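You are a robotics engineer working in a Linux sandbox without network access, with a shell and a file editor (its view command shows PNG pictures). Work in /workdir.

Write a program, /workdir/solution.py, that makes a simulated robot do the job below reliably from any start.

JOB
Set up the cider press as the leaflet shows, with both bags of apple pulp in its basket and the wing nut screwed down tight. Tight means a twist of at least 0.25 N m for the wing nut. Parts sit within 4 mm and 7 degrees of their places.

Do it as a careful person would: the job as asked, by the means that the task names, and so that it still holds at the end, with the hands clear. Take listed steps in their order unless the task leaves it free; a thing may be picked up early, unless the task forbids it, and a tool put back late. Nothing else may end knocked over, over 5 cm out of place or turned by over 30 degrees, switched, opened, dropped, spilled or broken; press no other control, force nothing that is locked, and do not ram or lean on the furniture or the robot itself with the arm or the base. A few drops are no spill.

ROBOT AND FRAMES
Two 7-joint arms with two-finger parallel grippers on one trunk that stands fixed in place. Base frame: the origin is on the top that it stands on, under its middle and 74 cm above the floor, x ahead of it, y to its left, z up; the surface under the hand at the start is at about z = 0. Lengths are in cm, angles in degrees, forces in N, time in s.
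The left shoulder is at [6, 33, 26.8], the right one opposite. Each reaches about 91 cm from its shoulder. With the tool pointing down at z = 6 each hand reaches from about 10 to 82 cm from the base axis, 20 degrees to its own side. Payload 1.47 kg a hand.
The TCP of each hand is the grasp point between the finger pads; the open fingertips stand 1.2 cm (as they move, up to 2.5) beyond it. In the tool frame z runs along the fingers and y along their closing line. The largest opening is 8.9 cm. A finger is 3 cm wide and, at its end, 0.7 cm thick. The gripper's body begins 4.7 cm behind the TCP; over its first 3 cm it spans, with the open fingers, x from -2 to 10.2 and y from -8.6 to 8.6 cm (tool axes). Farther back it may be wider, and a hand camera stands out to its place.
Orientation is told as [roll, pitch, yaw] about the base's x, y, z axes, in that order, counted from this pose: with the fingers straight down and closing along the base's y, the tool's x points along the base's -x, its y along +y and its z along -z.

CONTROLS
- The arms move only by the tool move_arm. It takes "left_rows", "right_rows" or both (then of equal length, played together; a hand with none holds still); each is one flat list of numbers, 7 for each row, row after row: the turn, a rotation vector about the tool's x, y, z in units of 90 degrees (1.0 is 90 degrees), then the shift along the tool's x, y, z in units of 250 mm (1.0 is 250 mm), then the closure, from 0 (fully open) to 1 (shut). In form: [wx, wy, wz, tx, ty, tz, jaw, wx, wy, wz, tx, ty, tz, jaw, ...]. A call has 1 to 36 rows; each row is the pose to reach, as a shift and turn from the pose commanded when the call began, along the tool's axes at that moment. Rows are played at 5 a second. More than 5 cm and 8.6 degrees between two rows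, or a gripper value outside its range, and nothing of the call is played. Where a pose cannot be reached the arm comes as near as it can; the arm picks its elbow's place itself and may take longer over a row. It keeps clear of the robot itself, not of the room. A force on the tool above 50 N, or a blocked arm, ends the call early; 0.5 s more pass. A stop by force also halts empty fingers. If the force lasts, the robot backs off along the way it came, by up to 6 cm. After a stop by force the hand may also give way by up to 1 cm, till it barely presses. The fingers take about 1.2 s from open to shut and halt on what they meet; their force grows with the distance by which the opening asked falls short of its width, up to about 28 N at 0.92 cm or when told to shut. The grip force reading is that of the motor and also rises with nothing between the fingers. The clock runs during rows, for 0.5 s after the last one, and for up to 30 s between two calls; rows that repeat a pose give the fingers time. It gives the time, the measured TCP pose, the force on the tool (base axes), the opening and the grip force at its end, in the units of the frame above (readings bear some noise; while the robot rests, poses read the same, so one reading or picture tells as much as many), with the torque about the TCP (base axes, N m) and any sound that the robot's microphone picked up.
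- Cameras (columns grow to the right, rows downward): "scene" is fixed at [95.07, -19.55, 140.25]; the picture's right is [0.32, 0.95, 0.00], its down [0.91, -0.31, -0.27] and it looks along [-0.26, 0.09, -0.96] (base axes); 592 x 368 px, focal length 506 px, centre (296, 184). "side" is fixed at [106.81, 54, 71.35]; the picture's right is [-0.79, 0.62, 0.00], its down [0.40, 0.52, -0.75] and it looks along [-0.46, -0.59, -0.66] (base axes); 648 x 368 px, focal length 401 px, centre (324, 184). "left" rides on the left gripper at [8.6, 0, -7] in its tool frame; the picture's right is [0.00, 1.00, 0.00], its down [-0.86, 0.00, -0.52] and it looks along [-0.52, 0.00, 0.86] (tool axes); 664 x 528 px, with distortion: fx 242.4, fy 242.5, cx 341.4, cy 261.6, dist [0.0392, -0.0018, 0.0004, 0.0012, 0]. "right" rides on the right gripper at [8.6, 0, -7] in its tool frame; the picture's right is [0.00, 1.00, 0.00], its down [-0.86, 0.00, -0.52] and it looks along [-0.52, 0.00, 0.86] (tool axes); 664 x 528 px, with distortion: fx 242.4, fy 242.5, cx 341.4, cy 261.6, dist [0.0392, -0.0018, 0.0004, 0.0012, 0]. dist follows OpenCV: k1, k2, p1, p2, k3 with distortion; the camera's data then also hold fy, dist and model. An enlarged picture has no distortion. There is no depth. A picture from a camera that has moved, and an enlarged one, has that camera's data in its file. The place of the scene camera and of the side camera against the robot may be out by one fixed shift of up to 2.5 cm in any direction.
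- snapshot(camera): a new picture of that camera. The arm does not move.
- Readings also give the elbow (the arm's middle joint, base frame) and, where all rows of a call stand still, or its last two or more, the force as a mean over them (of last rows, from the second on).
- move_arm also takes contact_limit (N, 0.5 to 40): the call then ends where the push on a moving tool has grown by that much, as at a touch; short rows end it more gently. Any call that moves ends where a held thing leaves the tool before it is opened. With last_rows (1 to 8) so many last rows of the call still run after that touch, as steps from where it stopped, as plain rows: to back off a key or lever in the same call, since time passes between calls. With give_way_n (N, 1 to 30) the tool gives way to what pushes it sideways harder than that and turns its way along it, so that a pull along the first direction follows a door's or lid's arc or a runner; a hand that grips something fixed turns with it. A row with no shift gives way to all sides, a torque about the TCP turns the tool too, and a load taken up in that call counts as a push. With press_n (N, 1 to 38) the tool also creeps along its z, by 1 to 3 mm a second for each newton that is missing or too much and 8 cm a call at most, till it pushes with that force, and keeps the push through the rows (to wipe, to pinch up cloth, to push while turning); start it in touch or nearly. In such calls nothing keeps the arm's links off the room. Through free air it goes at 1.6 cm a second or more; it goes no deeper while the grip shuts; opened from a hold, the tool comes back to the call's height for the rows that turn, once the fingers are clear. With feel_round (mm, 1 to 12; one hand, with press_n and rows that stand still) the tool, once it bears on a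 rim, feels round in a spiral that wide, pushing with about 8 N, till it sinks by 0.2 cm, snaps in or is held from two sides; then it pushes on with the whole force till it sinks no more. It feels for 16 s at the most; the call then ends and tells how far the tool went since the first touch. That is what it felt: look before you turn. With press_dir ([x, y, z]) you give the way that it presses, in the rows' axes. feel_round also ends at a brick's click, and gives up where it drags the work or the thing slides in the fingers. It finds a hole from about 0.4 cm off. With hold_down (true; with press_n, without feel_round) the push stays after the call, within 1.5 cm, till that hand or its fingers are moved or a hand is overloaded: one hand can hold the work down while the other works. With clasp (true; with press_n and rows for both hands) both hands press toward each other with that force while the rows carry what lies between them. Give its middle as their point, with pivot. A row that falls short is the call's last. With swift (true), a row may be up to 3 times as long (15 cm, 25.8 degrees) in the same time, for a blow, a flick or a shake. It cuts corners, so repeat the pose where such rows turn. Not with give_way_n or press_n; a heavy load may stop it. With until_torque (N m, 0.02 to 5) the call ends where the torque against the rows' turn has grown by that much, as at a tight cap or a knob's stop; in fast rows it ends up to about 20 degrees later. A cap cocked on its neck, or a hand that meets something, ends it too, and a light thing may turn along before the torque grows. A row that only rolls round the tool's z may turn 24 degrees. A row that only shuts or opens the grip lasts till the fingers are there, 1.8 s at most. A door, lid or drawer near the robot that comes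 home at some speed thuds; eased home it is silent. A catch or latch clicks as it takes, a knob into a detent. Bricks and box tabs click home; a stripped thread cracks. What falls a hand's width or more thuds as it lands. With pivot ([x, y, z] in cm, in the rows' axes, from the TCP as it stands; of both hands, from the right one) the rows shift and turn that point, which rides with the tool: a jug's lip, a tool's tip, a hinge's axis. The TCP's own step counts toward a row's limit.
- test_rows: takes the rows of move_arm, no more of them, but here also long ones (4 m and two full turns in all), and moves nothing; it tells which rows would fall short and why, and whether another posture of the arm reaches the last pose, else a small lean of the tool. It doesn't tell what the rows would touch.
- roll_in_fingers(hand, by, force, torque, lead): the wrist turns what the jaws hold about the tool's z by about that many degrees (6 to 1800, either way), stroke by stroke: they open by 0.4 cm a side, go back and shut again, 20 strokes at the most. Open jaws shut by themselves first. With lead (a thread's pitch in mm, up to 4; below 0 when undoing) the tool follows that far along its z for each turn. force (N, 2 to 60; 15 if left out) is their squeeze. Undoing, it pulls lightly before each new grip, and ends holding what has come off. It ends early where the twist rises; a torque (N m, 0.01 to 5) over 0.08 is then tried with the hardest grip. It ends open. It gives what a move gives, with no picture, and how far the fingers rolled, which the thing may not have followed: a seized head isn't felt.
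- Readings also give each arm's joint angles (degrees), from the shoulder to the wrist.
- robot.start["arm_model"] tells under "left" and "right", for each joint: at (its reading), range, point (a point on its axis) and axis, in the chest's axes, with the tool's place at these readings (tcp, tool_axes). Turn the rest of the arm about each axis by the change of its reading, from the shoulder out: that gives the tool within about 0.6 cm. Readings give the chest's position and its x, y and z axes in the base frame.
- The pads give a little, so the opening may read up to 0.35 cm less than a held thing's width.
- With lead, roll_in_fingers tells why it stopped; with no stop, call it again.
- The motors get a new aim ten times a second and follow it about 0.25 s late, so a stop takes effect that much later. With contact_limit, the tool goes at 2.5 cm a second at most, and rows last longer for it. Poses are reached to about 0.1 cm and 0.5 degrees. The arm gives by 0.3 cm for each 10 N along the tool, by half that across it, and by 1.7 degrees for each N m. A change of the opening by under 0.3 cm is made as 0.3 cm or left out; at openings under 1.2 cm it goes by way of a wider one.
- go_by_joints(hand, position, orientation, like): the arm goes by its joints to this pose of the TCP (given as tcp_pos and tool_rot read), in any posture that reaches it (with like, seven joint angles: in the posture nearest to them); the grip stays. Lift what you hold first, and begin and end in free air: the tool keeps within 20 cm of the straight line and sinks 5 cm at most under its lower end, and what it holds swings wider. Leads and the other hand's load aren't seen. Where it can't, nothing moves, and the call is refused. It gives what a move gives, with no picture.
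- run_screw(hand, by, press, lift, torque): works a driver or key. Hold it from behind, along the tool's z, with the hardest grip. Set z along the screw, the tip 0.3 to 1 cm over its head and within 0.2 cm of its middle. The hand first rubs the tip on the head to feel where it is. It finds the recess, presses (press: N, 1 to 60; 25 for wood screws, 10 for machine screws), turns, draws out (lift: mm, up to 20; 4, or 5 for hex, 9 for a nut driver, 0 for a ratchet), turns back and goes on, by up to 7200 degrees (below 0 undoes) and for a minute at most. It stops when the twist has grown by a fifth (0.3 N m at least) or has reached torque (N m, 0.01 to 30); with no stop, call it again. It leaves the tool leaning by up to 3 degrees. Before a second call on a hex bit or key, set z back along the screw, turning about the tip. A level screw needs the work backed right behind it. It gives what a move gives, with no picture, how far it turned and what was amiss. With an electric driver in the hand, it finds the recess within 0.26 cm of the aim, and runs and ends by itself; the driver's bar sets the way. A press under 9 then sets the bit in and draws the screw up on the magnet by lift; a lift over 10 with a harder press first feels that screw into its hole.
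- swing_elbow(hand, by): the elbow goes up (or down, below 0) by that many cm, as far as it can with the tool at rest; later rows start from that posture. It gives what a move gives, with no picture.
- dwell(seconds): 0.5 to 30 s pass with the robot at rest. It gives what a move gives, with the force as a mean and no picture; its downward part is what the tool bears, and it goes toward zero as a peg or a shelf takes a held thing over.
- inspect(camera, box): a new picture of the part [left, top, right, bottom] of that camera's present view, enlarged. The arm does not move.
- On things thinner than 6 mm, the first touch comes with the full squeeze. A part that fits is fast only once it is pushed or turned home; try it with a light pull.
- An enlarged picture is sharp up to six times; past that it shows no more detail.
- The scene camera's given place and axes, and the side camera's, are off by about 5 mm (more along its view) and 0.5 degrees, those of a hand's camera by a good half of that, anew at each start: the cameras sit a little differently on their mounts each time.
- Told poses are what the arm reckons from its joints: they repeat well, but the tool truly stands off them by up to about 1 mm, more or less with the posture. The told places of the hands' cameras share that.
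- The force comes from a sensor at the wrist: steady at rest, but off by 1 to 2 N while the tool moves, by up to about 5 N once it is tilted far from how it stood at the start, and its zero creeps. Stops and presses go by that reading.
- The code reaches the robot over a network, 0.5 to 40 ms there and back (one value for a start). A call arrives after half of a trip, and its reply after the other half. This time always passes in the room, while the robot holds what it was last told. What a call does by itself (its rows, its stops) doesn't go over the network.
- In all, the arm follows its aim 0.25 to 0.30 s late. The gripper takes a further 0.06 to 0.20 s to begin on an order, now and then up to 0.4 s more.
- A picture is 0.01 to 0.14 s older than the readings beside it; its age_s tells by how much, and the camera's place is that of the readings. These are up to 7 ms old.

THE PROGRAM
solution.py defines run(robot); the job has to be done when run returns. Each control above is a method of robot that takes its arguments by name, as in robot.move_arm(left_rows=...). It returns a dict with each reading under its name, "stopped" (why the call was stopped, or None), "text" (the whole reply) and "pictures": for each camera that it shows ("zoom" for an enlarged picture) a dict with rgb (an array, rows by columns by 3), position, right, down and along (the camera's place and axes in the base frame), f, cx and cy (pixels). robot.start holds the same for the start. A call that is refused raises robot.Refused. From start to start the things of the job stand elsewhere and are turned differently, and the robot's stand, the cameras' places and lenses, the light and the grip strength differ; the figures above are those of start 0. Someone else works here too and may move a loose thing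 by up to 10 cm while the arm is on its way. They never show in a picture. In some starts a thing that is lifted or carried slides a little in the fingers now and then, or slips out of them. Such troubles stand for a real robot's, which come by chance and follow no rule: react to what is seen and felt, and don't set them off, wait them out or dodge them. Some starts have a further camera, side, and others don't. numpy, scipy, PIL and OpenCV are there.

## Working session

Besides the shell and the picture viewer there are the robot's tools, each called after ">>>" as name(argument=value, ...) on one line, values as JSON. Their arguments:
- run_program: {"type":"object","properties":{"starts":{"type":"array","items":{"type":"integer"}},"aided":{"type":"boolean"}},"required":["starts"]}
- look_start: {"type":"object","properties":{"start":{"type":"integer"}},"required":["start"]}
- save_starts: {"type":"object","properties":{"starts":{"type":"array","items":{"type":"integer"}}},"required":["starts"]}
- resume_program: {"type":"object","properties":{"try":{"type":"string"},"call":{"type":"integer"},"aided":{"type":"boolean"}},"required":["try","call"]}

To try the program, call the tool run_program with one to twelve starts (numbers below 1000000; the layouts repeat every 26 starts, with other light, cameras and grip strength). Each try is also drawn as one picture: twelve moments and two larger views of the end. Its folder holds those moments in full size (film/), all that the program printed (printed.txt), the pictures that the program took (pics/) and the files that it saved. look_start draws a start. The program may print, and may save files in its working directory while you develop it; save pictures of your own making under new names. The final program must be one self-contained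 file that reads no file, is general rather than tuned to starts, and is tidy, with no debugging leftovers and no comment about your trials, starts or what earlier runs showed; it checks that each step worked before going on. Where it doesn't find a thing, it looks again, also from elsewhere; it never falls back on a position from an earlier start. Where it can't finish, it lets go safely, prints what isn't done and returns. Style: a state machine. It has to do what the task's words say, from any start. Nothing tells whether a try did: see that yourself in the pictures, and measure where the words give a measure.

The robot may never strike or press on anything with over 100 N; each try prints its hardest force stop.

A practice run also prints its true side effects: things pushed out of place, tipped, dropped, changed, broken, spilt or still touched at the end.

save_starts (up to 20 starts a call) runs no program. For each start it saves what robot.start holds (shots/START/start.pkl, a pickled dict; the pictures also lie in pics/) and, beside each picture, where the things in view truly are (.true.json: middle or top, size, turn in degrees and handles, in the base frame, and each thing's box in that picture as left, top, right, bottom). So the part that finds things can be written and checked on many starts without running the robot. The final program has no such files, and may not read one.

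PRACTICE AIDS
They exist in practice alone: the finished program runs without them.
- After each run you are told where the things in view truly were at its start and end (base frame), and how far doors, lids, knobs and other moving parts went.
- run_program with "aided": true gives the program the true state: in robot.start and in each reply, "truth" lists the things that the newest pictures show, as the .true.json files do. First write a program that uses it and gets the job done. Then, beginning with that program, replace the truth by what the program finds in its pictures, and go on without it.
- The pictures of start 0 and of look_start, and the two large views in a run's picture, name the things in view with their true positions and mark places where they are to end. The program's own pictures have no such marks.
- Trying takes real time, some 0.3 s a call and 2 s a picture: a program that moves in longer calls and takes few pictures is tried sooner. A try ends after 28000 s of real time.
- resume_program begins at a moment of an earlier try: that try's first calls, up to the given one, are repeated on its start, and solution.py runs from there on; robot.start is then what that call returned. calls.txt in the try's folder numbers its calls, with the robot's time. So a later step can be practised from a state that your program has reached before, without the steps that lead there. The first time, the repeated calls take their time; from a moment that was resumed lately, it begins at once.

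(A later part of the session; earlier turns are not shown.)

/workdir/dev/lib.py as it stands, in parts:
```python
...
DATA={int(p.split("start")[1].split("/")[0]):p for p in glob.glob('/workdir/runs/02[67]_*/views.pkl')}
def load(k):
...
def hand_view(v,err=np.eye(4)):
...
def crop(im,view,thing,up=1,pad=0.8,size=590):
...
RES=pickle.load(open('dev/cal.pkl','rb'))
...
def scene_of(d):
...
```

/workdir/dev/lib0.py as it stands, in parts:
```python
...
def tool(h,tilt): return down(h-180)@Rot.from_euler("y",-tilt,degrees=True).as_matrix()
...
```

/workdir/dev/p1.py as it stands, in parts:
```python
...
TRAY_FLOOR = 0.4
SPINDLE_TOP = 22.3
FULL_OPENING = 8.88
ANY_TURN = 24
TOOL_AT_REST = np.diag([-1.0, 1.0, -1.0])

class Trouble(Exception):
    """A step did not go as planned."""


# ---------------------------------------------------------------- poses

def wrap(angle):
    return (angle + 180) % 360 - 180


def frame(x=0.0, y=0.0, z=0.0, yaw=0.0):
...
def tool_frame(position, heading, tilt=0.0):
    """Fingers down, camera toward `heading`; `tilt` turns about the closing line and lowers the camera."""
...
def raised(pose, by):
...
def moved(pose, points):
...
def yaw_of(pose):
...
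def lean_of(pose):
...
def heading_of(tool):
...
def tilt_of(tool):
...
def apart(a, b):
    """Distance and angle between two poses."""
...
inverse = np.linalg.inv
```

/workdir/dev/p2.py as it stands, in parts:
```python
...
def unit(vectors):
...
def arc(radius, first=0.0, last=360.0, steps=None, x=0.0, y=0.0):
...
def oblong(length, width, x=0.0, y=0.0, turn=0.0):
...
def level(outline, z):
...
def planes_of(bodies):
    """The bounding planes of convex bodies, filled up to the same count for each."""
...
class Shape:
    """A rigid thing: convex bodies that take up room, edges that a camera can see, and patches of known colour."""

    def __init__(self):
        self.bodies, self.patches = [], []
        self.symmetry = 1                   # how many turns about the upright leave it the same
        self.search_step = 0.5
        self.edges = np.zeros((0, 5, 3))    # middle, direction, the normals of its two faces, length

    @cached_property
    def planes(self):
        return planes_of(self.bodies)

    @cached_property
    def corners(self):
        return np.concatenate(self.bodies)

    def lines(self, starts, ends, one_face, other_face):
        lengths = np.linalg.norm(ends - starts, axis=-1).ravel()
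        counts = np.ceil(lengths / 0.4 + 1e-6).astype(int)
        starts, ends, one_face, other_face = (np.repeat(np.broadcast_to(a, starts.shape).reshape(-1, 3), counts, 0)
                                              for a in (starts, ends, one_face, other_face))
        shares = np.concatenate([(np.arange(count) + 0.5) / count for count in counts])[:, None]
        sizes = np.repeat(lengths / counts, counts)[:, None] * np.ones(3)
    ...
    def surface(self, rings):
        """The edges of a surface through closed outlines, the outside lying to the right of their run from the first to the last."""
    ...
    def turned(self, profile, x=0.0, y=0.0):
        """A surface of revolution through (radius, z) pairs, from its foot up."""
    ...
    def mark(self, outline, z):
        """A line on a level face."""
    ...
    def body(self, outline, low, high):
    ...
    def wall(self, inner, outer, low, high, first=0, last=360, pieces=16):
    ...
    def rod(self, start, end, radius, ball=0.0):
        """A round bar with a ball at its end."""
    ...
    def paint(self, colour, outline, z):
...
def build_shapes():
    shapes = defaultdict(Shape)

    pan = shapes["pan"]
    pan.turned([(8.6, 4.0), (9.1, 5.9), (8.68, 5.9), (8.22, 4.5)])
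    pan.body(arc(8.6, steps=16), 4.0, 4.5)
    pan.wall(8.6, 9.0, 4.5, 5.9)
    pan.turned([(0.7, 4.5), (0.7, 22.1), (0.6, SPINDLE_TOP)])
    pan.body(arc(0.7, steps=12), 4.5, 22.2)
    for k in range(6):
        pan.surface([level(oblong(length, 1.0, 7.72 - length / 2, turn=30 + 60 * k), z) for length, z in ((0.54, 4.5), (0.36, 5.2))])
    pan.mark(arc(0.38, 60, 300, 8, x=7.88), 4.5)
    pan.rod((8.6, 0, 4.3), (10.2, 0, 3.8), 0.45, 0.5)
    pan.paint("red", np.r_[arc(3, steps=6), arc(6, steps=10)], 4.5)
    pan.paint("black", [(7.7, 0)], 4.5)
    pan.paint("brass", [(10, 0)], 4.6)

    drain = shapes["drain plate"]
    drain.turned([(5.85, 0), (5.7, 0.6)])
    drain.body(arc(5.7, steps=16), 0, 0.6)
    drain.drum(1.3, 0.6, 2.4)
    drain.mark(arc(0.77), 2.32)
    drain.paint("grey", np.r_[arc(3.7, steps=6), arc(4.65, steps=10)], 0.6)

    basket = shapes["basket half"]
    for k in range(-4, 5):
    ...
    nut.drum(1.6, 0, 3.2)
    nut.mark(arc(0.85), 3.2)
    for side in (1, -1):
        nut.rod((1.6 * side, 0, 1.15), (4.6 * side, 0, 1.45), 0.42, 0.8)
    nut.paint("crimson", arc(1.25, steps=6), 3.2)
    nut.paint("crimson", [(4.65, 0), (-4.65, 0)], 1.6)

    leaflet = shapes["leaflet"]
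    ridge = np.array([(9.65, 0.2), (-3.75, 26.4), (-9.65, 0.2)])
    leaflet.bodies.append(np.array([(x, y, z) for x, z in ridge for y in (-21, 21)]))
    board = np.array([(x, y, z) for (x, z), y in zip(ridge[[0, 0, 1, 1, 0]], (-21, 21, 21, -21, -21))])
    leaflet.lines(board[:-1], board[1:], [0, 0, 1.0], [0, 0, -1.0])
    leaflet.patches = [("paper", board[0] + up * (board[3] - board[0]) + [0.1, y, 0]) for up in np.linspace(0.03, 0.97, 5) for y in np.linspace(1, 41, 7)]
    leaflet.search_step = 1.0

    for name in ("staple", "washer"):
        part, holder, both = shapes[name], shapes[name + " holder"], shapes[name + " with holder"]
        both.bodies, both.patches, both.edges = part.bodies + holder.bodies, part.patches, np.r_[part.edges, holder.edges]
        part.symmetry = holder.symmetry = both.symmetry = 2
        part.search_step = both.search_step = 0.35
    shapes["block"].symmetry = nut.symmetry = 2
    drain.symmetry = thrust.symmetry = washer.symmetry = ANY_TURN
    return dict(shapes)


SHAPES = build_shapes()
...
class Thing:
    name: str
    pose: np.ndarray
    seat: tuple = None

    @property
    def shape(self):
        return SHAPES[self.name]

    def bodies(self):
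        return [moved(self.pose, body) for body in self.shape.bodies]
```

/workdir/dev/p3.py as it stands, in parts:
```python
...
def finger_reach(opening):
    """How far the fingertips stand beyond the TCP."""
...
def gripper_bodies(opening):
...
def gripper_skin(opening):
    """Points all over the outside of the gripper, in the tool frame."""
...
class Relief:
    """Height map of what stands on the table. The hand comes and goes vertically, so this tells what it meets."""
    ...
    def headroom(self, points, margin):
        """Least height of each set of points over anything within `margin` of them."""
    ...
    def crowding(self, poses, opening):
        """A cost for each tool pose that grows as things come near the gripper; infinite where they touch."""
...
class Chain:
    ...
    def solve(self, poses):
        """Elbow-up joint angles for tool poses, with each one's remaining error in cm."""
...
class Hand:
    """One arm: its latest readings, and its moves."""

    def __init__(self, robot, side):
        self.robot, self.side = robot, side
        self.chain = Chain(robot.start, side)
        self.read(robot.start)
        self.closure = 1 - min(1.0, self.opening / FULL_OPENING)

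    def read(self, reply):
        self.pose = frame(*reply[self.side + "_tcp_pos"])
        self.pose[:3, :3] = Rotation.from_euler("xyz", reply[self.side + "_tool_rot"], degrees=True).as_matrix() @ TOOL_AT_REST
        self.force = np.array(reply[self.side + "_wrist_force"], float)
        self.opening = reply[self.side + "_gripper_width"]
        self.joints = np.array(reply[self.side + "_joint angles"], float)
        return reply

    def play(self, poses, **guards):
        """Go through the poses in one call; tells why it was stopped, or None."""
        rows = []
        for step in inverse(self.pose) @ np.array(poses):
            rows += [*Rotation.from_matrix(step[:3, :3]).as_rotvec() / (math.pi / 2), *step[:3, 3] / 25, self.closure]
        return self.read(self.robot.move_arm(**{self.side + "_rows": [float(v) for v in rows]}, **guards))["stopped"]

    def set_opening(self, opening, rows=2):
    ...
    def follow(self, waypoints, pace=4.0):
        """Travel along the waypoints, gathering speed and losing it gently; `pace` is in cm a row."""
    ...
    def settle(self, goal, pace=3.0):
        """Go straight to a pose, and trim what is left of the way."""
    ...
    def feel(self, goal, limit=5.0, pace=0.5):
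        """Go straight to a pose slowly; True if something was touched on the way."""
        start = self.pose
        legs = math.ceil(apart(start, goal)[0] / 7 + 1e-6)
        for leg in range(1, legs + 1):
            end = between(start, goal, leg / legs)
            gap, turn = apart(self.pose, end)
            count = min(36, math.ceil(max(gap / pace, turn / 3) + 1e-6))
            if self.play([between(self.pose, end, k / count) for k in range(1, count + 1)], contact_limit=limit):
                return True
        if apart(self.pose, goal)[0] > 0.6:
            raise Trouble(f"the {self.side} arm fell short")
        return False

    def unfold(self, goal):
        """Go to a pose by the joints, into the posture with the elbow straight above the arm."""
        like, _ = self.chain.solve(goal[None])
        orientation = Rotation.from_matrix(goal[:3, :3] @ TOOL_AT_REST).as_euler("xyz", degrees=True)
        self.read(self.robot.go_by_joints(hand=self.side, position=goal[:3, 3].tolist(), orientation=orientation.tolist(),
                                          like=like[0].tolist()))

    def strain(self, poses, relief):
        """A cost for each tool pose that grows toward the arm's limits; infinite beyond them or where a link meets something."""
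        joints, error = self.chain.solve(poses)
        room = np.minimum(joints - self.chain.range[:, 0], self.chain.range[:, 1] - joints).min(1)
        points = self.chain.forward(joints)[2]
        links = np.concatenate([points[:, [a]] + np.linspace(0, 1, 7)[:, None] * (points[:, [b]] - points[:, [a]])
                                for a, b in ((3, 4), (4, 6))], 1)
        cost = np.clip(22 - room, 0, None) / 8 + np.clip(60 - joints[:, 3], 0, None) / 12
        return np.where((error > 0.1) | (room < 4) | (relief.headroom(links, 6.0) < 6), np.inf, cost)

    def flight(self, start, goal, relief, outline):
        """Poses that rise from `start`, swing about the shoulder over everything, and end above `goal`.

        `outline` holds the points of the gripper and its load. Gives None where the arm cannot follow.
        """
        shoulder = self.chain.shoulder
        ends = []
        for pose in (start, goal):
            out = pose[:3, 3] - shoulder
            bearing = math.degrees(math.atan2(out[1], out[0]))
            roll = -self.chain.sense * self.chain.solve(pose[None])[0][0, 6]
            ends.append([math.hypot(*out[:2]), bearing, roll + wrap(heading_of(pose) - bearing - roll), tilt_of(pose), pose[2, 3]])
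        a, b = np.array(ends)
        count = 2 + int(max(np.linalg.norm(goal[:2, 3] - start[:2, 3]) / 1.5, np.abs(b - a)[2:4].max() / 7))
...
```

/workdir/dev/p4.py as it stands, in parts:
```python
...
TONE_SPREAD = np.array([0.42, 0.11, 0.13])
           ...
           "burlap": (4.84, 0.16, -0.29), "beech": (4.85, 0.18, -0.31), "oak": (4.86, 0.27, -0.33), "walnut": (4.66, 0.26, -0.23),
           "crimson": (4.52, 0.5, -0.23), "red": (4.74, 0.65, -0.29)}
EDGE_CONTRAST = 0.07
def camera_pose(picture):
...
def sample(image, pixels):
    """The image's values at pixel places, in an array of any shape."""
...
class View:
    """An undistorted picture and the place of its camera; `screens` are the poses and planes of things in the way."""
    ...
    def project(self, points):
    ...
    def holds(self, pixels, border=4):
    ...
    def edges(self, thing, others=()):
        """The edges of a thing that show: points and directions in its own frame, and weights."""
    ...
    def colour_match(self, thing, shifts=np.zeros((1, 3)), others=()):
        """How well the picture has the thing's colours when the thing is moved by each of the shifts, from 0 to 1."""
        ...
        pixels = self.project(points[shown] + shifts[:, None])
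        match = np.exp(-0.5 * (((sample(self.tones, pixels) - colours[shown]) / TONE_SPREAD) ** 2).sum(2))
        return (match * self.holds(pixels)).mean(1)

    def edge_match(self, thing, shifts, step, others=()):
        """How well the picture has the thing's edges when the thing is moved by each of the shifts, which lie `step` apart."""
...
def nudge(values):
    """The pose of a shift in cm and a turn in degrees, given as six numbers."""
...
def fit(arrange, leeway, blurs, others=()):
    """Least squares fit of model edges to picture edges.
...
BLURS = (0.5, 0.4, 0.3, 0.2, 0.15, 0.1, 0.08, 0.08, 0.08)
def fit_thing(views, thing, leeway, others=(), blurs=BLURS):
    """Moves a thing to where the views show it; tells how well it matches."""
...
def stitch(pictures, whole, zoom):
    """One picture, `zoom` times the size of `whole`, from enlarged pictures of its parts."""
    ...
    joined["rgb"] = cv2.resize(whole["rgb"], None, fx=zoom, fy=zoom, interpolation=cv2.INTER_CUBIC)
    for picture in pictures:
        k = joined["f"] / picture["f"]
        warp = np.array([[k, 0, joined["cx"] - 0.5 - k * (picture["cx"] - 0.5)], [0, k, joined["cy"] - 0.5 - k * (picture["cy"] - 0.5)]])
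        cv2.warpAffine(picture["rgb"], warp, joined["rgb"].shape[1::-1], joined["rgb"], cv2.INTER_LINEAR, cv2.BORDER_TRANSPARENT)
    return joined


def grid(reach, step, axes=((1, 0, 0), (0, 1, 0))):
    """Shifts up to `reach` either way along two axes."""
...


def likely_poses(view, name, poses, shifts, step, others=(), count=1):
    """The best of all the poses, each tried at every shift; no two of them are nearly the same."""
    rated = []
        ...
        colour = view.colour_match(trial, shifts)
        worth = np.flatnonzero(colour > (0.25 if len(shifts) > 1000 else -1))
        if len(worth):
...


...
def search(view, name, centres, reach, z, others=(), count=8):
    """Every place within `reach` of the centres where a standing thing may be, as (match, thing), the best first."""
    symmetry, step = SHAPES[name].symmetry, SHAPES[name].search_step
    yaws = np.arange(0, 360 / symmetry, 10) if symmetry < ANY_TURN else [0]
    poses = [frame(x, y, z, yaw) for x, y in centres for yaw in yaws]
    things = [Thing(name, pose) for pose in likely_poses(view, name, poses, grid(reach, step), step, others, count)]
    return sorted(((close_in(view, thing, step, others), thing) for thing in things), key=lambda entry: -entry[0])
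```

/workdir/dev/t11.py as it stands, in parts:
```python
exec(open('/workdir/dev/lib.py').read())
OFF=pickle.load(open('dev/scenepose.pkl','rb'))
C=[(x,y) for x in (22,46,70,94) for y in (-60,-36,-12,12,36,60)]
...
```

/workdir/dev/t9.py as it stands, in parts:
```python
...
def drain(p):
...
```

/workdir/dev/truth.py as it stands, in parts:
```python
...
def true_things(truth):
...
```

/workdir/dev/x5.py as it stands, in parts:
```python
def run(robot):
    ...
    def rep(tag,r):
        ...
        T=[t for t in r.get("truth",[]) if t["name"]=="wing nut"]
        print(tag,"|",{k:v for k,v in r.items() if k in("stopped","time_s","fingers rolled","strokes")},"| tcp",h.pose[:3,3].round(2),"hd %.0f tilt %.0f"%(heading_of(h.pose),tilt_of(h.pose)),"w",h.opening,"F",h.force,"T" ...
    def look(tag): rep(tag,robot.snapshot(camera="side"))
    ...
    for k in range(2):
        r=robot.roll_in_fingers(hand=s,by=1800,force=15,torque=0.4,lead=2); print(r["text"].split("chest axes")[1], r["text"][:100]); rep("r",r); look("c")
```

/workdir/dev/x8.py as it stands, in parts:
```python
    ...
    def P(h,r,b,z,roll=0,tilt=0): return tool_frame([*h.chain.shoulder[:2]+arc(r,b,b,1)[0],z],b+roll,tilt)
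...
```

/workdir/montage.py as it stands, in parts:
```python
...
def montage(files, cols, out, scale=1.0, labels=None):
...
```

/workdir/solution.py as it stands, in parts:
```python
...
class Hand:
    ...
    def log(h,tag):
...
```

```bash
cd /workdir; cat > dev/t15.py <<'E'
exec(open('/workdir/dev/lib.py').read())
for k in sorted(DATA):
    d=pickle.load(open(DATA[k],'rb')); seen=[(t["name"],t["centre"]) for v in d["views"] for t in v["truth"]]
    print(k,len(d["start"]["truth"]),[(t["name"],t["centre"]) for t in d["start"]["truth"] if not any(n==t["name"] and np.linalg.norm(np.array(c)-t["centre"])<.3 for n,c in seen)])
montage([cv2.imread(f'shots/{i}/pics/000_scene.png')[...,::-1] for i in (11,5,4,9)],2,'v/a.png',1)
E
python dev/t15.py
```

```text
26 16 []
27 16 []
28 16 []
29 16 []
30 16 []
32 16 []
33 16 []
34 16 []
35 16 []
37 16 []
```

View /workdir/v/a.png

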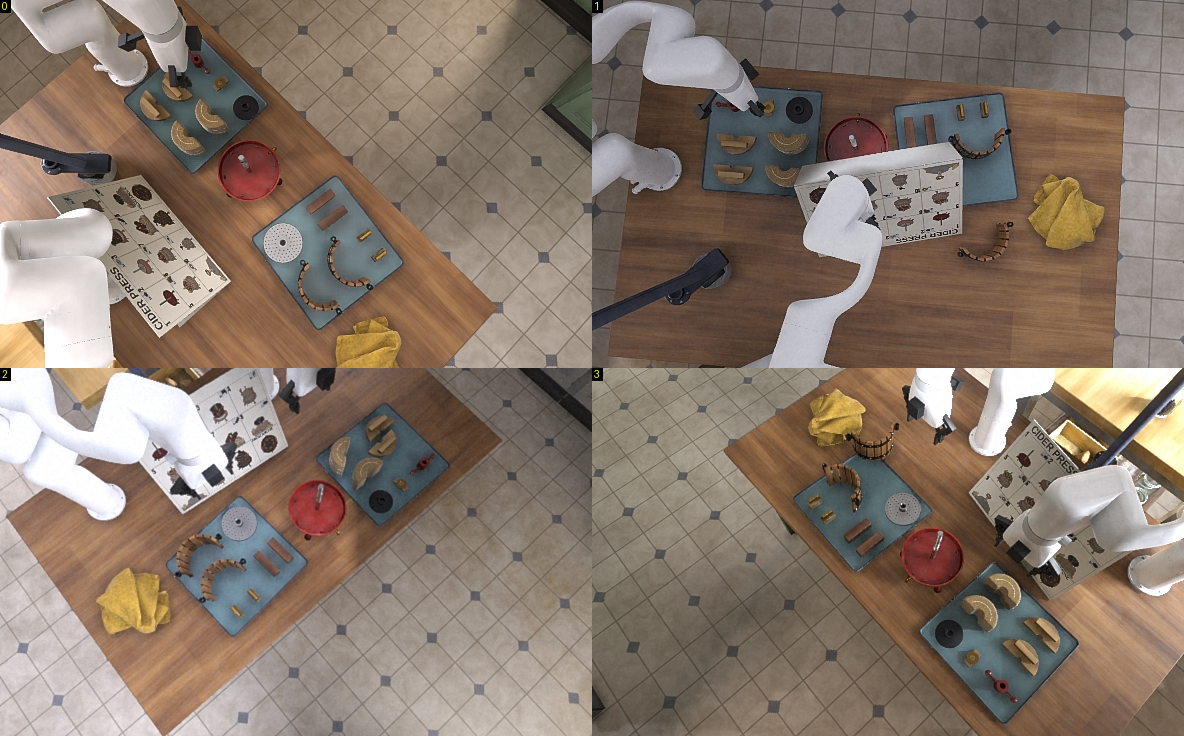

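```bash
cd /workdir; python - <<'E'
import re
p=open('dev/p2.py').read()
old=p[p.index('    pan = shapes["pan"]'):p.index('    drain = shapes["drain plate"]')]
new='''    pan, rim, spout = shapes["pan"], shapes["pan rim"], shapes["pan spout"]
    for shape in (pan, rim):
        shape.turned([(8.6, 4.0), (9.1, 5.9), (8.68, 5.9), (8.22, 4.5)])
        shape.body(arc(8.6, steps=16), 4.0, 4.5)
        shape.wall(8.6, 9.0, 4.5, 5.9)
        shape.turned([(0.7, 4.5), (0.7, 22.1), (0.6, SPINDLE_TOP)])
        shape.body(arc(0.7, steps=12), 4.5, 22.2)
        shape.paint("red", arc(8.0, steps=12), 4.5)
        shape.paint("red", arc(8.85, steps=12), 5.9)
    for shape in (pan, spout):
        for k in range(6):
            shape.surface([level(oblong(length, 1.0, 7.72 - length / 2, turn=30 + 60 * k), z) for length, z in ((0.54, 4.5), (0.36, 5.2))])
        shape.mark(arc(0.38, 60, 300, 8, x=7.88), 4.5)
        shape.rod((8.6, 0, 4.3), (10.2, 0, 3.8), 0.45, 0.5)
    spout.paint("black", [(7.85, 0)], 4.5)
    spout.paint("brass", [(10, 0)], 4.3)

'''
p=p.replace(old,new)
old=p[p.index('    ridge = np.array'):p.index('    board = np.array')]
new='''    ridge = np.array([(9.65, 0.2), (-5.3, 26.4), (-9.65, 0.2)])
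    cuts = np.r_[-9.65, np.linspace(-5.3, 9.65, 7)]
    for span in zip(cuts, cuts[1:]):
        leaflet.bodies.append(np.array([(x, y, z) for x in span for y in (-21, 21) for z in (0, np.interp(x, *ridge[::-1].T))]))
'''
p=p.replace(old,new).replace("drain.symmetry = thrust.symmetry","rim.symmetry = drain.symmetry = thrust.symmetry")
open('dev/p2.py','w').write(p)
p=open('dev/p4.py').read()
old=p[p.index('    for picture in pictures:\n        k = joined'):p.index('    return joined')]
new='''    size = joined["rgb"].shape[1::-1]
    for picture in pictures:
        k = joined["f"] / picture["f"]
        warp = np.array([[k, 0, joined["cx"] - 0.5 - k * (picture["cx"] - 0.5)], [0, k, joined["cy"] - 0.5 - k * (picture["cy"] - 0.5)]])
        inside = cv2.warpAffine(np.ones(picture["rgb"].shape[:2], np.float32), warp, size) > 0.999
        patch = cv2.warpAffine(picture["rgb"], warp, size)[inside]
        exposure = np.median((joined["rgb"][inside] + 1.0) / (patch + 1.0), axis=0)
        joined["rgb"][inside] = np.minimum(patch * exposure, 255)
'''
p=p.replace(old,new)
open('dev/p4.py','w').write(p)
E
cat > dev/t12.py <<'E'
exec(open('/workdir/dev/lib.py').read())
OFF=pickle.load(open('dev/scenepose.pkl','rb')); out=[]
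C=[(x,y) for x in (22,46,70,94) for y in (-60,-36,-12,12,36,60)]
for k in sorted(DATA):
    d=load(k); V=scene_of(d); V.pose=OFF[k]; T=[t for t in d["things"] if t.name=="leaflet"]; P=[t for t in d["things"] if t.name=="pan"][0]
    t0=time.time(); R=search(V,"leaflet",[(18,y) for y in (-24,0,24)],12,0,count=6); t1=time.time(); Q=search(V,"pan rim",C,12,0)
    print(k,"leaf",[("%.2f"%m,"%.1f %.0f"%apart(t.pose,T[0].pose) if T else None) for m,t in R],"%.1fs"%(t1-t0),"pan",[("%.2f"%m,"%.1f"%apart(t.pose,P.pose)[0]) for m,t in Q[::3]])
    im=V.rgb.astype(np.uint8)
    for u in V.project(moved(R[0][1].pose,V.edges(R[0][1])[0])): cv2.circle(im,(int(u[0]),int(u[1])),4,(0,255,0),-1)
    out.append(cv2.resize(im,(400,249),interpolation=cv2.INTER_AREA))
montage(out,3,'v/a.png',1)
E
python dev/t12.py
```

```text
26 leaf [('0.88', '0.1 0'), ('0.62', '5.7 179'), ('0.57', '9.5 179'), ('0.50', '13.3 179'), ('0.47', '7.6 0'), ('0.46', '14.4 179')] 1.0s pan [('0.79', '0.1'), ('0.21', '1.7'), ('0.09', '3.5')]
27 leaf [('0.91', '0.1 0'), ('0.60', '10.8 0'), ('0.50', '7.6 0'), ('0.48', '3.8 0'), ('0.33', '9.0 180'), ('0.30', '12.1 180')] 1.0s pan [('0.85', '0.0'), ('0.26', '1.0'), ('0.05', '8.3')]
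28 leaf [('0.95', '11.6 180'), ('0.94', '10.9 180'), ('0.93', '15.2 180'), ('0.88', '18.0 180'), ('0.82', '13.0 180'), ('0.82', '0.1 0')] 1.2s pan [('0.69', '0.1'), ('0.17', '1.5')]
29 leaf [('0.86', '11.4 180'), ('0.84', '12.4 180'), ('0.82', '0.2 0'), ('0.79', '15.4 180'), ('0.75', '13.4 180'), ('0.62', '10.9 180')] 1.2s pan [('0.80', '0.1'), ('0.26', '1.0'), ('0.08', '4.5')]
30 leaf [('0.98', '10.9 180'), ('0.89', '11.3 180'), ('0.88', '0.2 0'), ('0.88', '11.8 180'), ('0.82', '12.7 180'), ('0.81', '13.4 180')] 1.3s pan [('0.74', '0.0'), ('0.22', '1.2'), ('0.06', '5.0')]
32 leaf [('0.97', '11.0 180'), ('0.91', '11.4 180'), ('0.88', '11.8 180'), ('0.82', '0.2 0'), ('0.79', '13.7 180'), ('0.76', '18.6 180')] 1.3s pan [('0.77', '0.0'), ('0.24', '1.0'), ('0.11', '2.9')]
33 leaf [('0.94', '0.0 0'), ('0.49', '2.9 0'), ('0.48', '9.6 179'), ('0.29', '16.8 176'), ('0.24', '14.2 174'), ('0.21', '7.0 168')] 1.2s pan [('0.68', '0.1'), ('0.06', '10.9'), ('0.04', '12.1')]
34 leaf [('0.96', '10.9 180'), ('0.91', '14.5 179'), ('0.84', '0.1 1'), ('0.74', '13.2 180'), ('0.63', '18.2 180'), ('0.39', '17.2 167')] 1.2s pan [('0.05', '6.8'), ('0.02', '6.3')]
35 leaf [('0.93', '0.1 0'), ('0.46', '9.0 179'), ('0.39', '12.6 179'), ('0.31', '10.8 178'), ('0.29', '4.7 174'), ('0.00', '5.6 178')] 1.3s pan [('0.64', '0.0'), ('0.03', '13.0')]
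37 leaf [('0.98', '0.1 0'), ('0.64', '3.1 0'), ('0.62', '3.5 0'), ('0.56', '4.1 180'), ('0.54', '5.9 180'), ('0.33', '10.5 2')] 1.0s pan [('0.87', '0.1'), ('0.27', '0.9'), ('0.21', '1.3')]
```

```bash
cd /workdir; cat > dev/t12.py <<'E'
exec(open('/workdir/dev/lib.py').read())
OFF=pickle.load(open('dev/scenepose.pkl','rb')); out=[]
for k in sorted(DATA):
    d=load(k); V=scene_of(d); V.pose=OFF[k]; line=[]
    for n in ("pan","drain plate","basket half","staple","bag","half-moon plate","block","thrust plate","washer","wing nut","leaflet"):
        T=[Thing("pan rim" if n=="pan" else n,t.pose) for t in d["things"] if t.name==n]
        line.append("%s %.2f"%(n[:4],min(V.colour_match(t)[0] for t in T)))
        if n=="pan": tn=sample(V.tones,V.project(moved(T[0].pose,np.array([p for c,p in T[0].shape.patches])))); red=(np.median(tn[:13],0),np.median(tn[13:],0))
    print(k," ".join(line),*red)
    out.append(crop(V.rgb.astype(np.uint8),V,[t for t in d["things"] if t.name=="pan"][0],1,3,240))
montage(out,5,'v/a.png',1)
E
python dev/t12.py
```

```text
26 pan 0.50 drai 0.83 bask 0.82 stap 0.87 bag 0.95 half 0.95 bloc 0.90 thru 0.86 wash 0.93 wing 0.94 leaf 0.54 [ 4.48  0.47 -0.23] [ 4.77  0.59 -0.29]
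27 pan 0.53 drai 0.77 bask 0.79 stap 0.73 bag 0.72 half 0.79 bloc 0.81 thru 0.77 wash 0.65 wing 0.80 leaf 0.81 [ 4.61  0.44 -0.27] [ 4.82  0.61 -0.33]
28 pan 0.48 drai 0.89 bask 0.84 stap 0.95 bag 0.90 half 0.78 bloc 0.90 thru 0.89 wash 0.46 wing 0.72 leaf 0.86 [ 4.14  0.69 -0.32] [ 4.5   0.66 -0.34]
29 pan 0.62 drai 0.94 bask 0.79 stap 0.87 bag 0.85 half 0.89 bloc 0.89 thru 0.93 wash 0.89 wing 0.86 leaf 0.74 [ 4.48  0.64 -0.29] [ 4.75  0.66 -0.33]
30 pan 0.41 drai 0.70 bask 0.73 stap 0.71 bag 0.95 half 0.89 bloc 0.78 thru 0.84 wash 0.96 wing 0.89 leaf 0.70 [ 4.59  0.47 -0.17] [ 4.83  0.59 -0.24]
32 pan 0.53 drai 0.73 bask 0.80 stap 0.84 bag 0.85 half 0.88 bloc 0.88 thru 0.82 wash 0.90 wing 0.78 leaf 0.80 [ 4.58  0.51 -0.24] [ 4.83  0.57 -0.27]
33 pan 0.29 drai 0.67 bask 0.78 stap 0.75 bag 0.96 half 0.89 bloc 0.82 thru 0.85 wash 0.91 wing 0.86 leaf 0.84 [ 4.49  0.4  -0.19] [ 4.71  0.47 -0.23]
34 pan 0.16 drai 0.46 bask 0.51 stap 0.50 bag 0.88 half 0.60 bloc 0.49 thru 0.57 wash 0.55 wing 0.52 leaf 0.65 [ 4.74  0.37 -0.13] [ 4.91  0.5  -0.18]
35 pan 0.29 drai 0.72 bask 0.60 stap 0.63 bag 0.70 half 0.75 bloc 0.75 thru 0.75 wash 0.70 wing 0.82 leaf 0.62 [ 4.52  0.38 -0.2 ] [ 4.69  0.48 -0.27]
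37 pan 0.59 drai 0.65 bask 0.75 stap 0.91 bag 0.85 half 0.96 bloc 0.79 thru 0.84 wash 0.97 wing 0.67 leaf 0.75 [ 4.64  0.53 -0.24] [ 4.95  0.62 -0.29]
```

View /workdir/v/a.png

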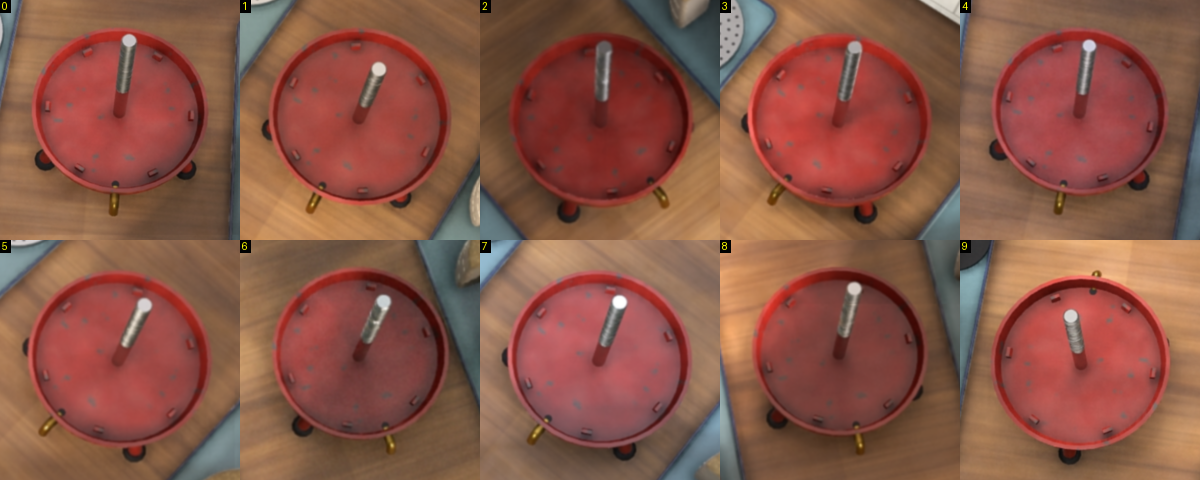

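```bash
cd /workdir; python - <<'E'
p=open('dev/p4.py').read()
p=p.replace('"red": (4.74, 0.65, -0.29)','"red": (4.68, 0.53, -0.25)')
p=p.replace('''        match = np.exp(-0.5 * (((sample(self.tones, pixels) - colours[shown]) / TONE_SPREAD) ** 2).sum(2))''',
'''        spread = TONE_SPREAD + np.abs(colours[shown]) * [0, 0.12, 0.12]
        match = np.exp(-0.5 * (((sample(self.tones, pixels) - colours[shown]) / spread) ** 2).sum(2))''')
p=p.replace("colour > (0.25 if","colour > (0.2 if")
p=p.replace('''    symmetry, step = SHAPES[name].symmetry, SHAPES[name].search_step
    yaws = np.arange(0, 360 / symmetry, 10) if symmetry < ANY_TURN else [0]
    poses = [frame(x, y, z, yaw) for x, y in centres for yaw in yaws]
''','''    step = SHAPES[name].search_step
    poses = [frame(x, y, z, yaw) for x, y in centres if view.holds(view.project(np.array([[x, y, z]])), -150).all()
             for yaw in SHAPES[name].yaws]
''')
p+='''

def locate(view, thing, reach, others, leeway):
    """Moves a thing to where a close view shows it, from within `reach`; tells how well it matches."""
    yaws = (0, -5, 5, -10, 10) if thing.shape.symmetry < ANY_TURN else (0,)
    for pose in likely_poses(view, thing.name, [thing.pose @ frame(yaw=yaw) for yaw in yaws], grid(reach, 0.25), 0.25, others):
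        thing.pose = pose
    edges = fit_thing([view], thing, leeway, others, BLURS[1:])
    return edges * (0.6 + 0.4 * min(1.0, view.colour_match(thing, others=others)[0] / 0.5))


def locate_in_jaws(view, thing, tool, others):
    """Moves a held thing to where the view shows it; it may have slid and turned between the pads."""
    held = inverse(tool) @ thing.pose
    turned = [tool @ nudge([0, 0, 0, 0, turn, 0]) @ held for turn in np.arange(-12, 13, 3)]
    results = []
    for start in [thing.pose] + likely_poses(view, thing.name, turned, grid(2.0, 0.2, tool[:3, [0, 2]].T), 0.2, others, 2):
        def arrange(values):
            thing.pose = tool @ nudge(values) @ inverse(tool) @ start
            return [(view, thing)]

        match = fit(arrange, (0.4, 0.1, 0.4, 0.5, 3, 1.5), BLURS[2:], others)[1]
        results.append((match - 0.02 * apart(thing.pose, tool @ held)[0], thing.pose))
    match, thing.pose = max(results, key=lambda result: result[0])
    return match


def overlap(thing, others):
    """Whether a thing would stand where one of the others does."""
    points = moved(thing.pose, np.array([point for _, point in thing.shape.patches])) * [1, 1, 0]
    heights = Relief([body for other in others for body in other.bodies()]).headroom(points[:, None], 0.2)
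    return (heights < 0).mean() > 0.3
'''
open('dev/p4.py','w').write(p)

p=open('dev/p2.py').read()
p=p.replace('''    @cached_property
    def corners(self):''','''    @cached_property
    def yaws(self):
        """The turns in which it is sought."""
        return np.arange(0, 360 / self.symmetry, 10) if self.symmetry < ANY_TURN else [0]

    @cached_property
    def corners(self):''')
p=p.replace("    leaflet.search_step = 1.0\n","    leaflet.search_step, leaflet.yaws = 1.0, np.arange(-80, 81, 10)\n")
p=p.replace('''    seat: tuple = None
''','''    seat: tuple = None
    holder: "Thing" = None
''').replace('''    def bodies(self):
        return [moved(self.pose, body) for body in self.shape.bodies]''','''    def bodies(self):
        return [moved(self.pose, body) for body in self.shape.bodies]

    def corners(self):
        return moved(self.pose, self.shape.corners)''')
open('dev/p2.py','w').write(p)

p=open('dev/p3.py').read()
p=p.replace('''    """One arm: its latest readings, and its moves."""''','''    """One arm: its latest readings, its moves and its camera."""''')
p=p.replace('''        self.closure = 1 - min(1.0, self.opening / FULL_OPENING)
''','''        self.closure = 1 - min(1.0, self.opening / FULL_OPENING)
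        self.lens = robot.start["pictures"][side]
        self.mount = inverse(self.pose) @ camera_pose(self.lens)
        self.mount_error = np.eye(4)
        self.outward = 1 if side == "left" else -1
        self.rest = self.polar(34, 8, 50)

    def polar(self, radius, bearing, z, tilt=0.0):
        """A tool pose about the shoulder, with the camera facing away; `bearing` counts toward the arm's own side."""
        bearing *= self.outward
        return tool_frame([*self.chain.shoulder[:2] + arc(radius, bearing, bearing)[0], z], bearing, tilt)

    def bearing(self, point):
        out = point - self.chain.shoulder
        return math.degrees(math.atan2(out[1], out[0]))
''')
old=p[p.index('    def unfold(self, goal):'):p.index('        orientation = Rotation.from_matrix(goal')]
p=p.replace(old,'''    def posture(self, pose):
        """Joint angles with the elbow above the arm, and the shoulder not turned outward, where its housing sweeps the middle."""
        joints = self.chain.solve(pose[None])[0][0]
        return joints + max(0.0, -joints[0]) * np.array([1, 0, -1, 0, 0, 0, 0])

    def unfold(self, goal):
        """Go to a pose by the joints, which also tidies the arm's posture."""
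''').replace("like=like[0].tolist()","like=self.posture(goal).tolist()")
p=p.replace('''        links = np.concatenate([points[:, [a]] + np.linspace(0, 1, 7)[:, None] * (points[:, [b]] - points[:, [a]])
                                for a, b in ((3, 4), (4, 6))], 1)''','''        links = np.concatenate([points[:, [a]] + np.linspace(first, 1, 7)[:, None] * (points[:, [b]] - points[:, [a]])
                                for a, b, first in ((1, 3, 0.45), (3, 4, 0), (4, 6, 0))], 1)''')
p=p.replace('''            out = pose[:3, 3] - shoulder
            bearing = math.degrees(math.atan2(out[1], out[0]))
''','''            out, bearing = pose[:3, 3] - shoulder, self.bearing(pose[:3, 3])
''')
p+='''
    def outline(self):
        return gripper_skin(round(max(self.opening, (1 - self.closure) * FULL_OPENING), 1))

    def fly(self, goal, relief, load=None):
        """Go over everything to a pose; `load` holds the points of what is carried, in the tool frame."""
        way = self.flight(self.pose, goal, relief, self.outline() if load is None else np.r_[self.outline(), load])
        if way is None:
            raise Trouble(f"the {self.side} arm finds no way")
        if load is None and abs(self.joints[0] - self.posture(self.pose)[0]) > 14:
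            self.follow(way[:1])
            self.unfold(self.pose)
        self.follow(way + [goal], 4.5 if load is None else 3.0)

    def park(self, relief):
        if apart(self.pose, self.rest)[0] < 1:
            return
        if self.flight(self.pose, self.rest, relief, self.outline()):
            self.fly(self.rest, relief)
        else:
            self.play([raised(self.pose, by) for by in np.arange(0, max(1, 38 - self.pose[2, 3]), 2)])
            self.unfold(self.rest)

    def aimed(self, point, turn, tilt, z, aside=0.0):
        """A tool pose at height z whose camera looks down on the point; `turn` counts from the arm's own direction."""
        heading = self.bearing(point) + turn
        pose = tool_frame([0, 0, z], heading, tilt)
        pose[:2, 3] = (frame(*point, heading) @ frame(5 + 0.35 * tilt, aside) - pose @ self.mount)[:2, 3]
        return pose

    def viewpoint(self, point, relief):
        """The easiest tool pose from which the camera looks down on the point."""
        poses = np.array([self.aimed(point, turn, tilt, z) for turn in range(-120, 121, 30) for tilt in (0, -15, -30) for z in (30, 24)])
        cost = self.strain(poses, relief) + relief.crowding(raised(poses, -2), FULL_OPENING)
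        cost += [apart(pose, self.pose)[1] / 180 + abs(tilt_of(pose)) / 40 + (30 - pose[2, 3]) / 8 for pose in poses]
        for k in np.argsort(cost)[:12]:
            if np.isfinite(cost[k]) and self.flight(self.pose, poses[k], relief, self.outline()):
                return poses[k]
        raise Trouble(f"the {self.side} arm cannot get over the place to look at")

    def slopes(self, points):
        local = moved(inverse(self.pose @ self.mount), points)
        return local[:, :2] / np.maximum(local[:, 2:], 1.0)

    def overlooks(self, points):
        """Whether the camera sees the points from well above, and not behind the fingers."""
        across, down = self.slopes(points).T
        steep = unit(points - (self.pose @ self.mount)[:3, 3])[:, 2] < -0.8
        return bool(np.all(steep & (np.abs(across) < 0.9) & (down > -0.9) & (down < 0.15)))

    def view(self, picture):
        return View(picture, self.mount_error, [(self.pose, planes_of(gripper_bodies(self.opening)[:-2]))])

    def look(self, points, margin):
        """An enlarged view of the points, with a margin in cm around them."""
        slopes = self.slopes(np.concatenate([points + margin * step for step in np.r_[np.eye(3), -np.eye(3)]]))
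        pixels = slopes * (1 + self.lens["dist"][0] * (slopes ** 2).sum(1, keepdims=True)) * self.lens["f"]
        size = np.array(self.lens["rgb"].shape[1::-1])
        pixels = np.clip(pixels + [self.lens["cx"], self.lens["cy"]], 0, size)
        half = max(1 / 5, *np.ptp(pixels, axis=0) / size) * size / 2
        middle = np.clip((pixels.min(0) + pixels.max(0)) / 2, half, size - half)
        box = np.r_[middle - half, middle + half].round().astype(int).tolist()
        return self.view(self.robot.inspect(camera=self.side, box=box)["pictures"]["zoom"])
'''
open('dev/p3.py','w').write(p)

p=open('dev/p4.py').read()
p=p.replace('''def grid(reach, step''','''def mosaic(robot, camera):
    """A sharp picture of all that a camera sees."""
    height, width = robot.start["pictures"][camera]["rgb"].shape[:2]
    boxes = [[0, 0, width, height]] + [[max(0, width * i // 3 - 2), max(0, height * j // 3 - 2), min(width, width * (i + 1) // 3 + 2),
                                        min(height, height * (j + 1) // 3 + 2)] for i in range(3) for j in range(3)]
    whole, *pictures = (robot.inspect(camera=camera, box=box)["pictures"]["zoom"] for box in boxes)
    return stitch(pictures, whole, 3)


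def grid(reach, step''')
open('dev/p4.py','w').write(p)
E
cat > dev/p5.py <<'E'


# ---------------------------------------------------------------- how each part is held and where it goes

@dataclass
class Kind:
    seats: list          # x, y, z and yaw of its places in the press frame
    grips: list          # (cost, tool pose in the part's frame)
    width: float         # between the pads
    spread: float        # opening to go down over it
    release: float       # opening to let go of it
    aside: float = 0.0   # how far outward it is kept on the way down
    near: float = 1.5    # height over its place at which it is lined up with it
    drop: float = 0.0    # height over its place from which it has to be let go
    bias: tuple = (0, 0)  # how far outward, and toward the gripped end, it is let go
    stand: float = 0.0   # height at which it stands in a holder


def grips(x, y, low, heading, tilts, width, depth):
    """Tool poses that put a point `depth` behind the fingertips over x, y, with the pads' lowest corner at `low`."""
    found, tip = [], finger_reach(width)
    for tilt in tilts:
        pose = tool_frame([x, y, low], heading, tilt)
        pose[:2, 3] -= (tip - depth) * pose[:2, 2]
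        pose[2, 3] += tip * abs(pose[2, 2]) + 1.5 * abs(pose[2, 0])
        found.append((abs(tilt - tilts[0]) / 8, pose))
    return found


UPRIGHT = (0, -10, 10, -20, 20, -30, 30)
KINDS = {
    "drain plate": Kind([(0, 0, 4.5, 0)], grips(0.24, 0, 0.7, 0, (37, 42), 2.6, 1.2), 2.5, 4.6, 3.6),
    "basket half": Kind([(0, 0, 4.5, 0), (0, 0, 4.5, 180)], [g for s in (1, -1) for g in grips(6.3, 0, 6.1, 90 * s, (-22, 22), 1.2, 2.0)],
                        1.2, 3.2, 2.3, aside=1.0, near=3.0),
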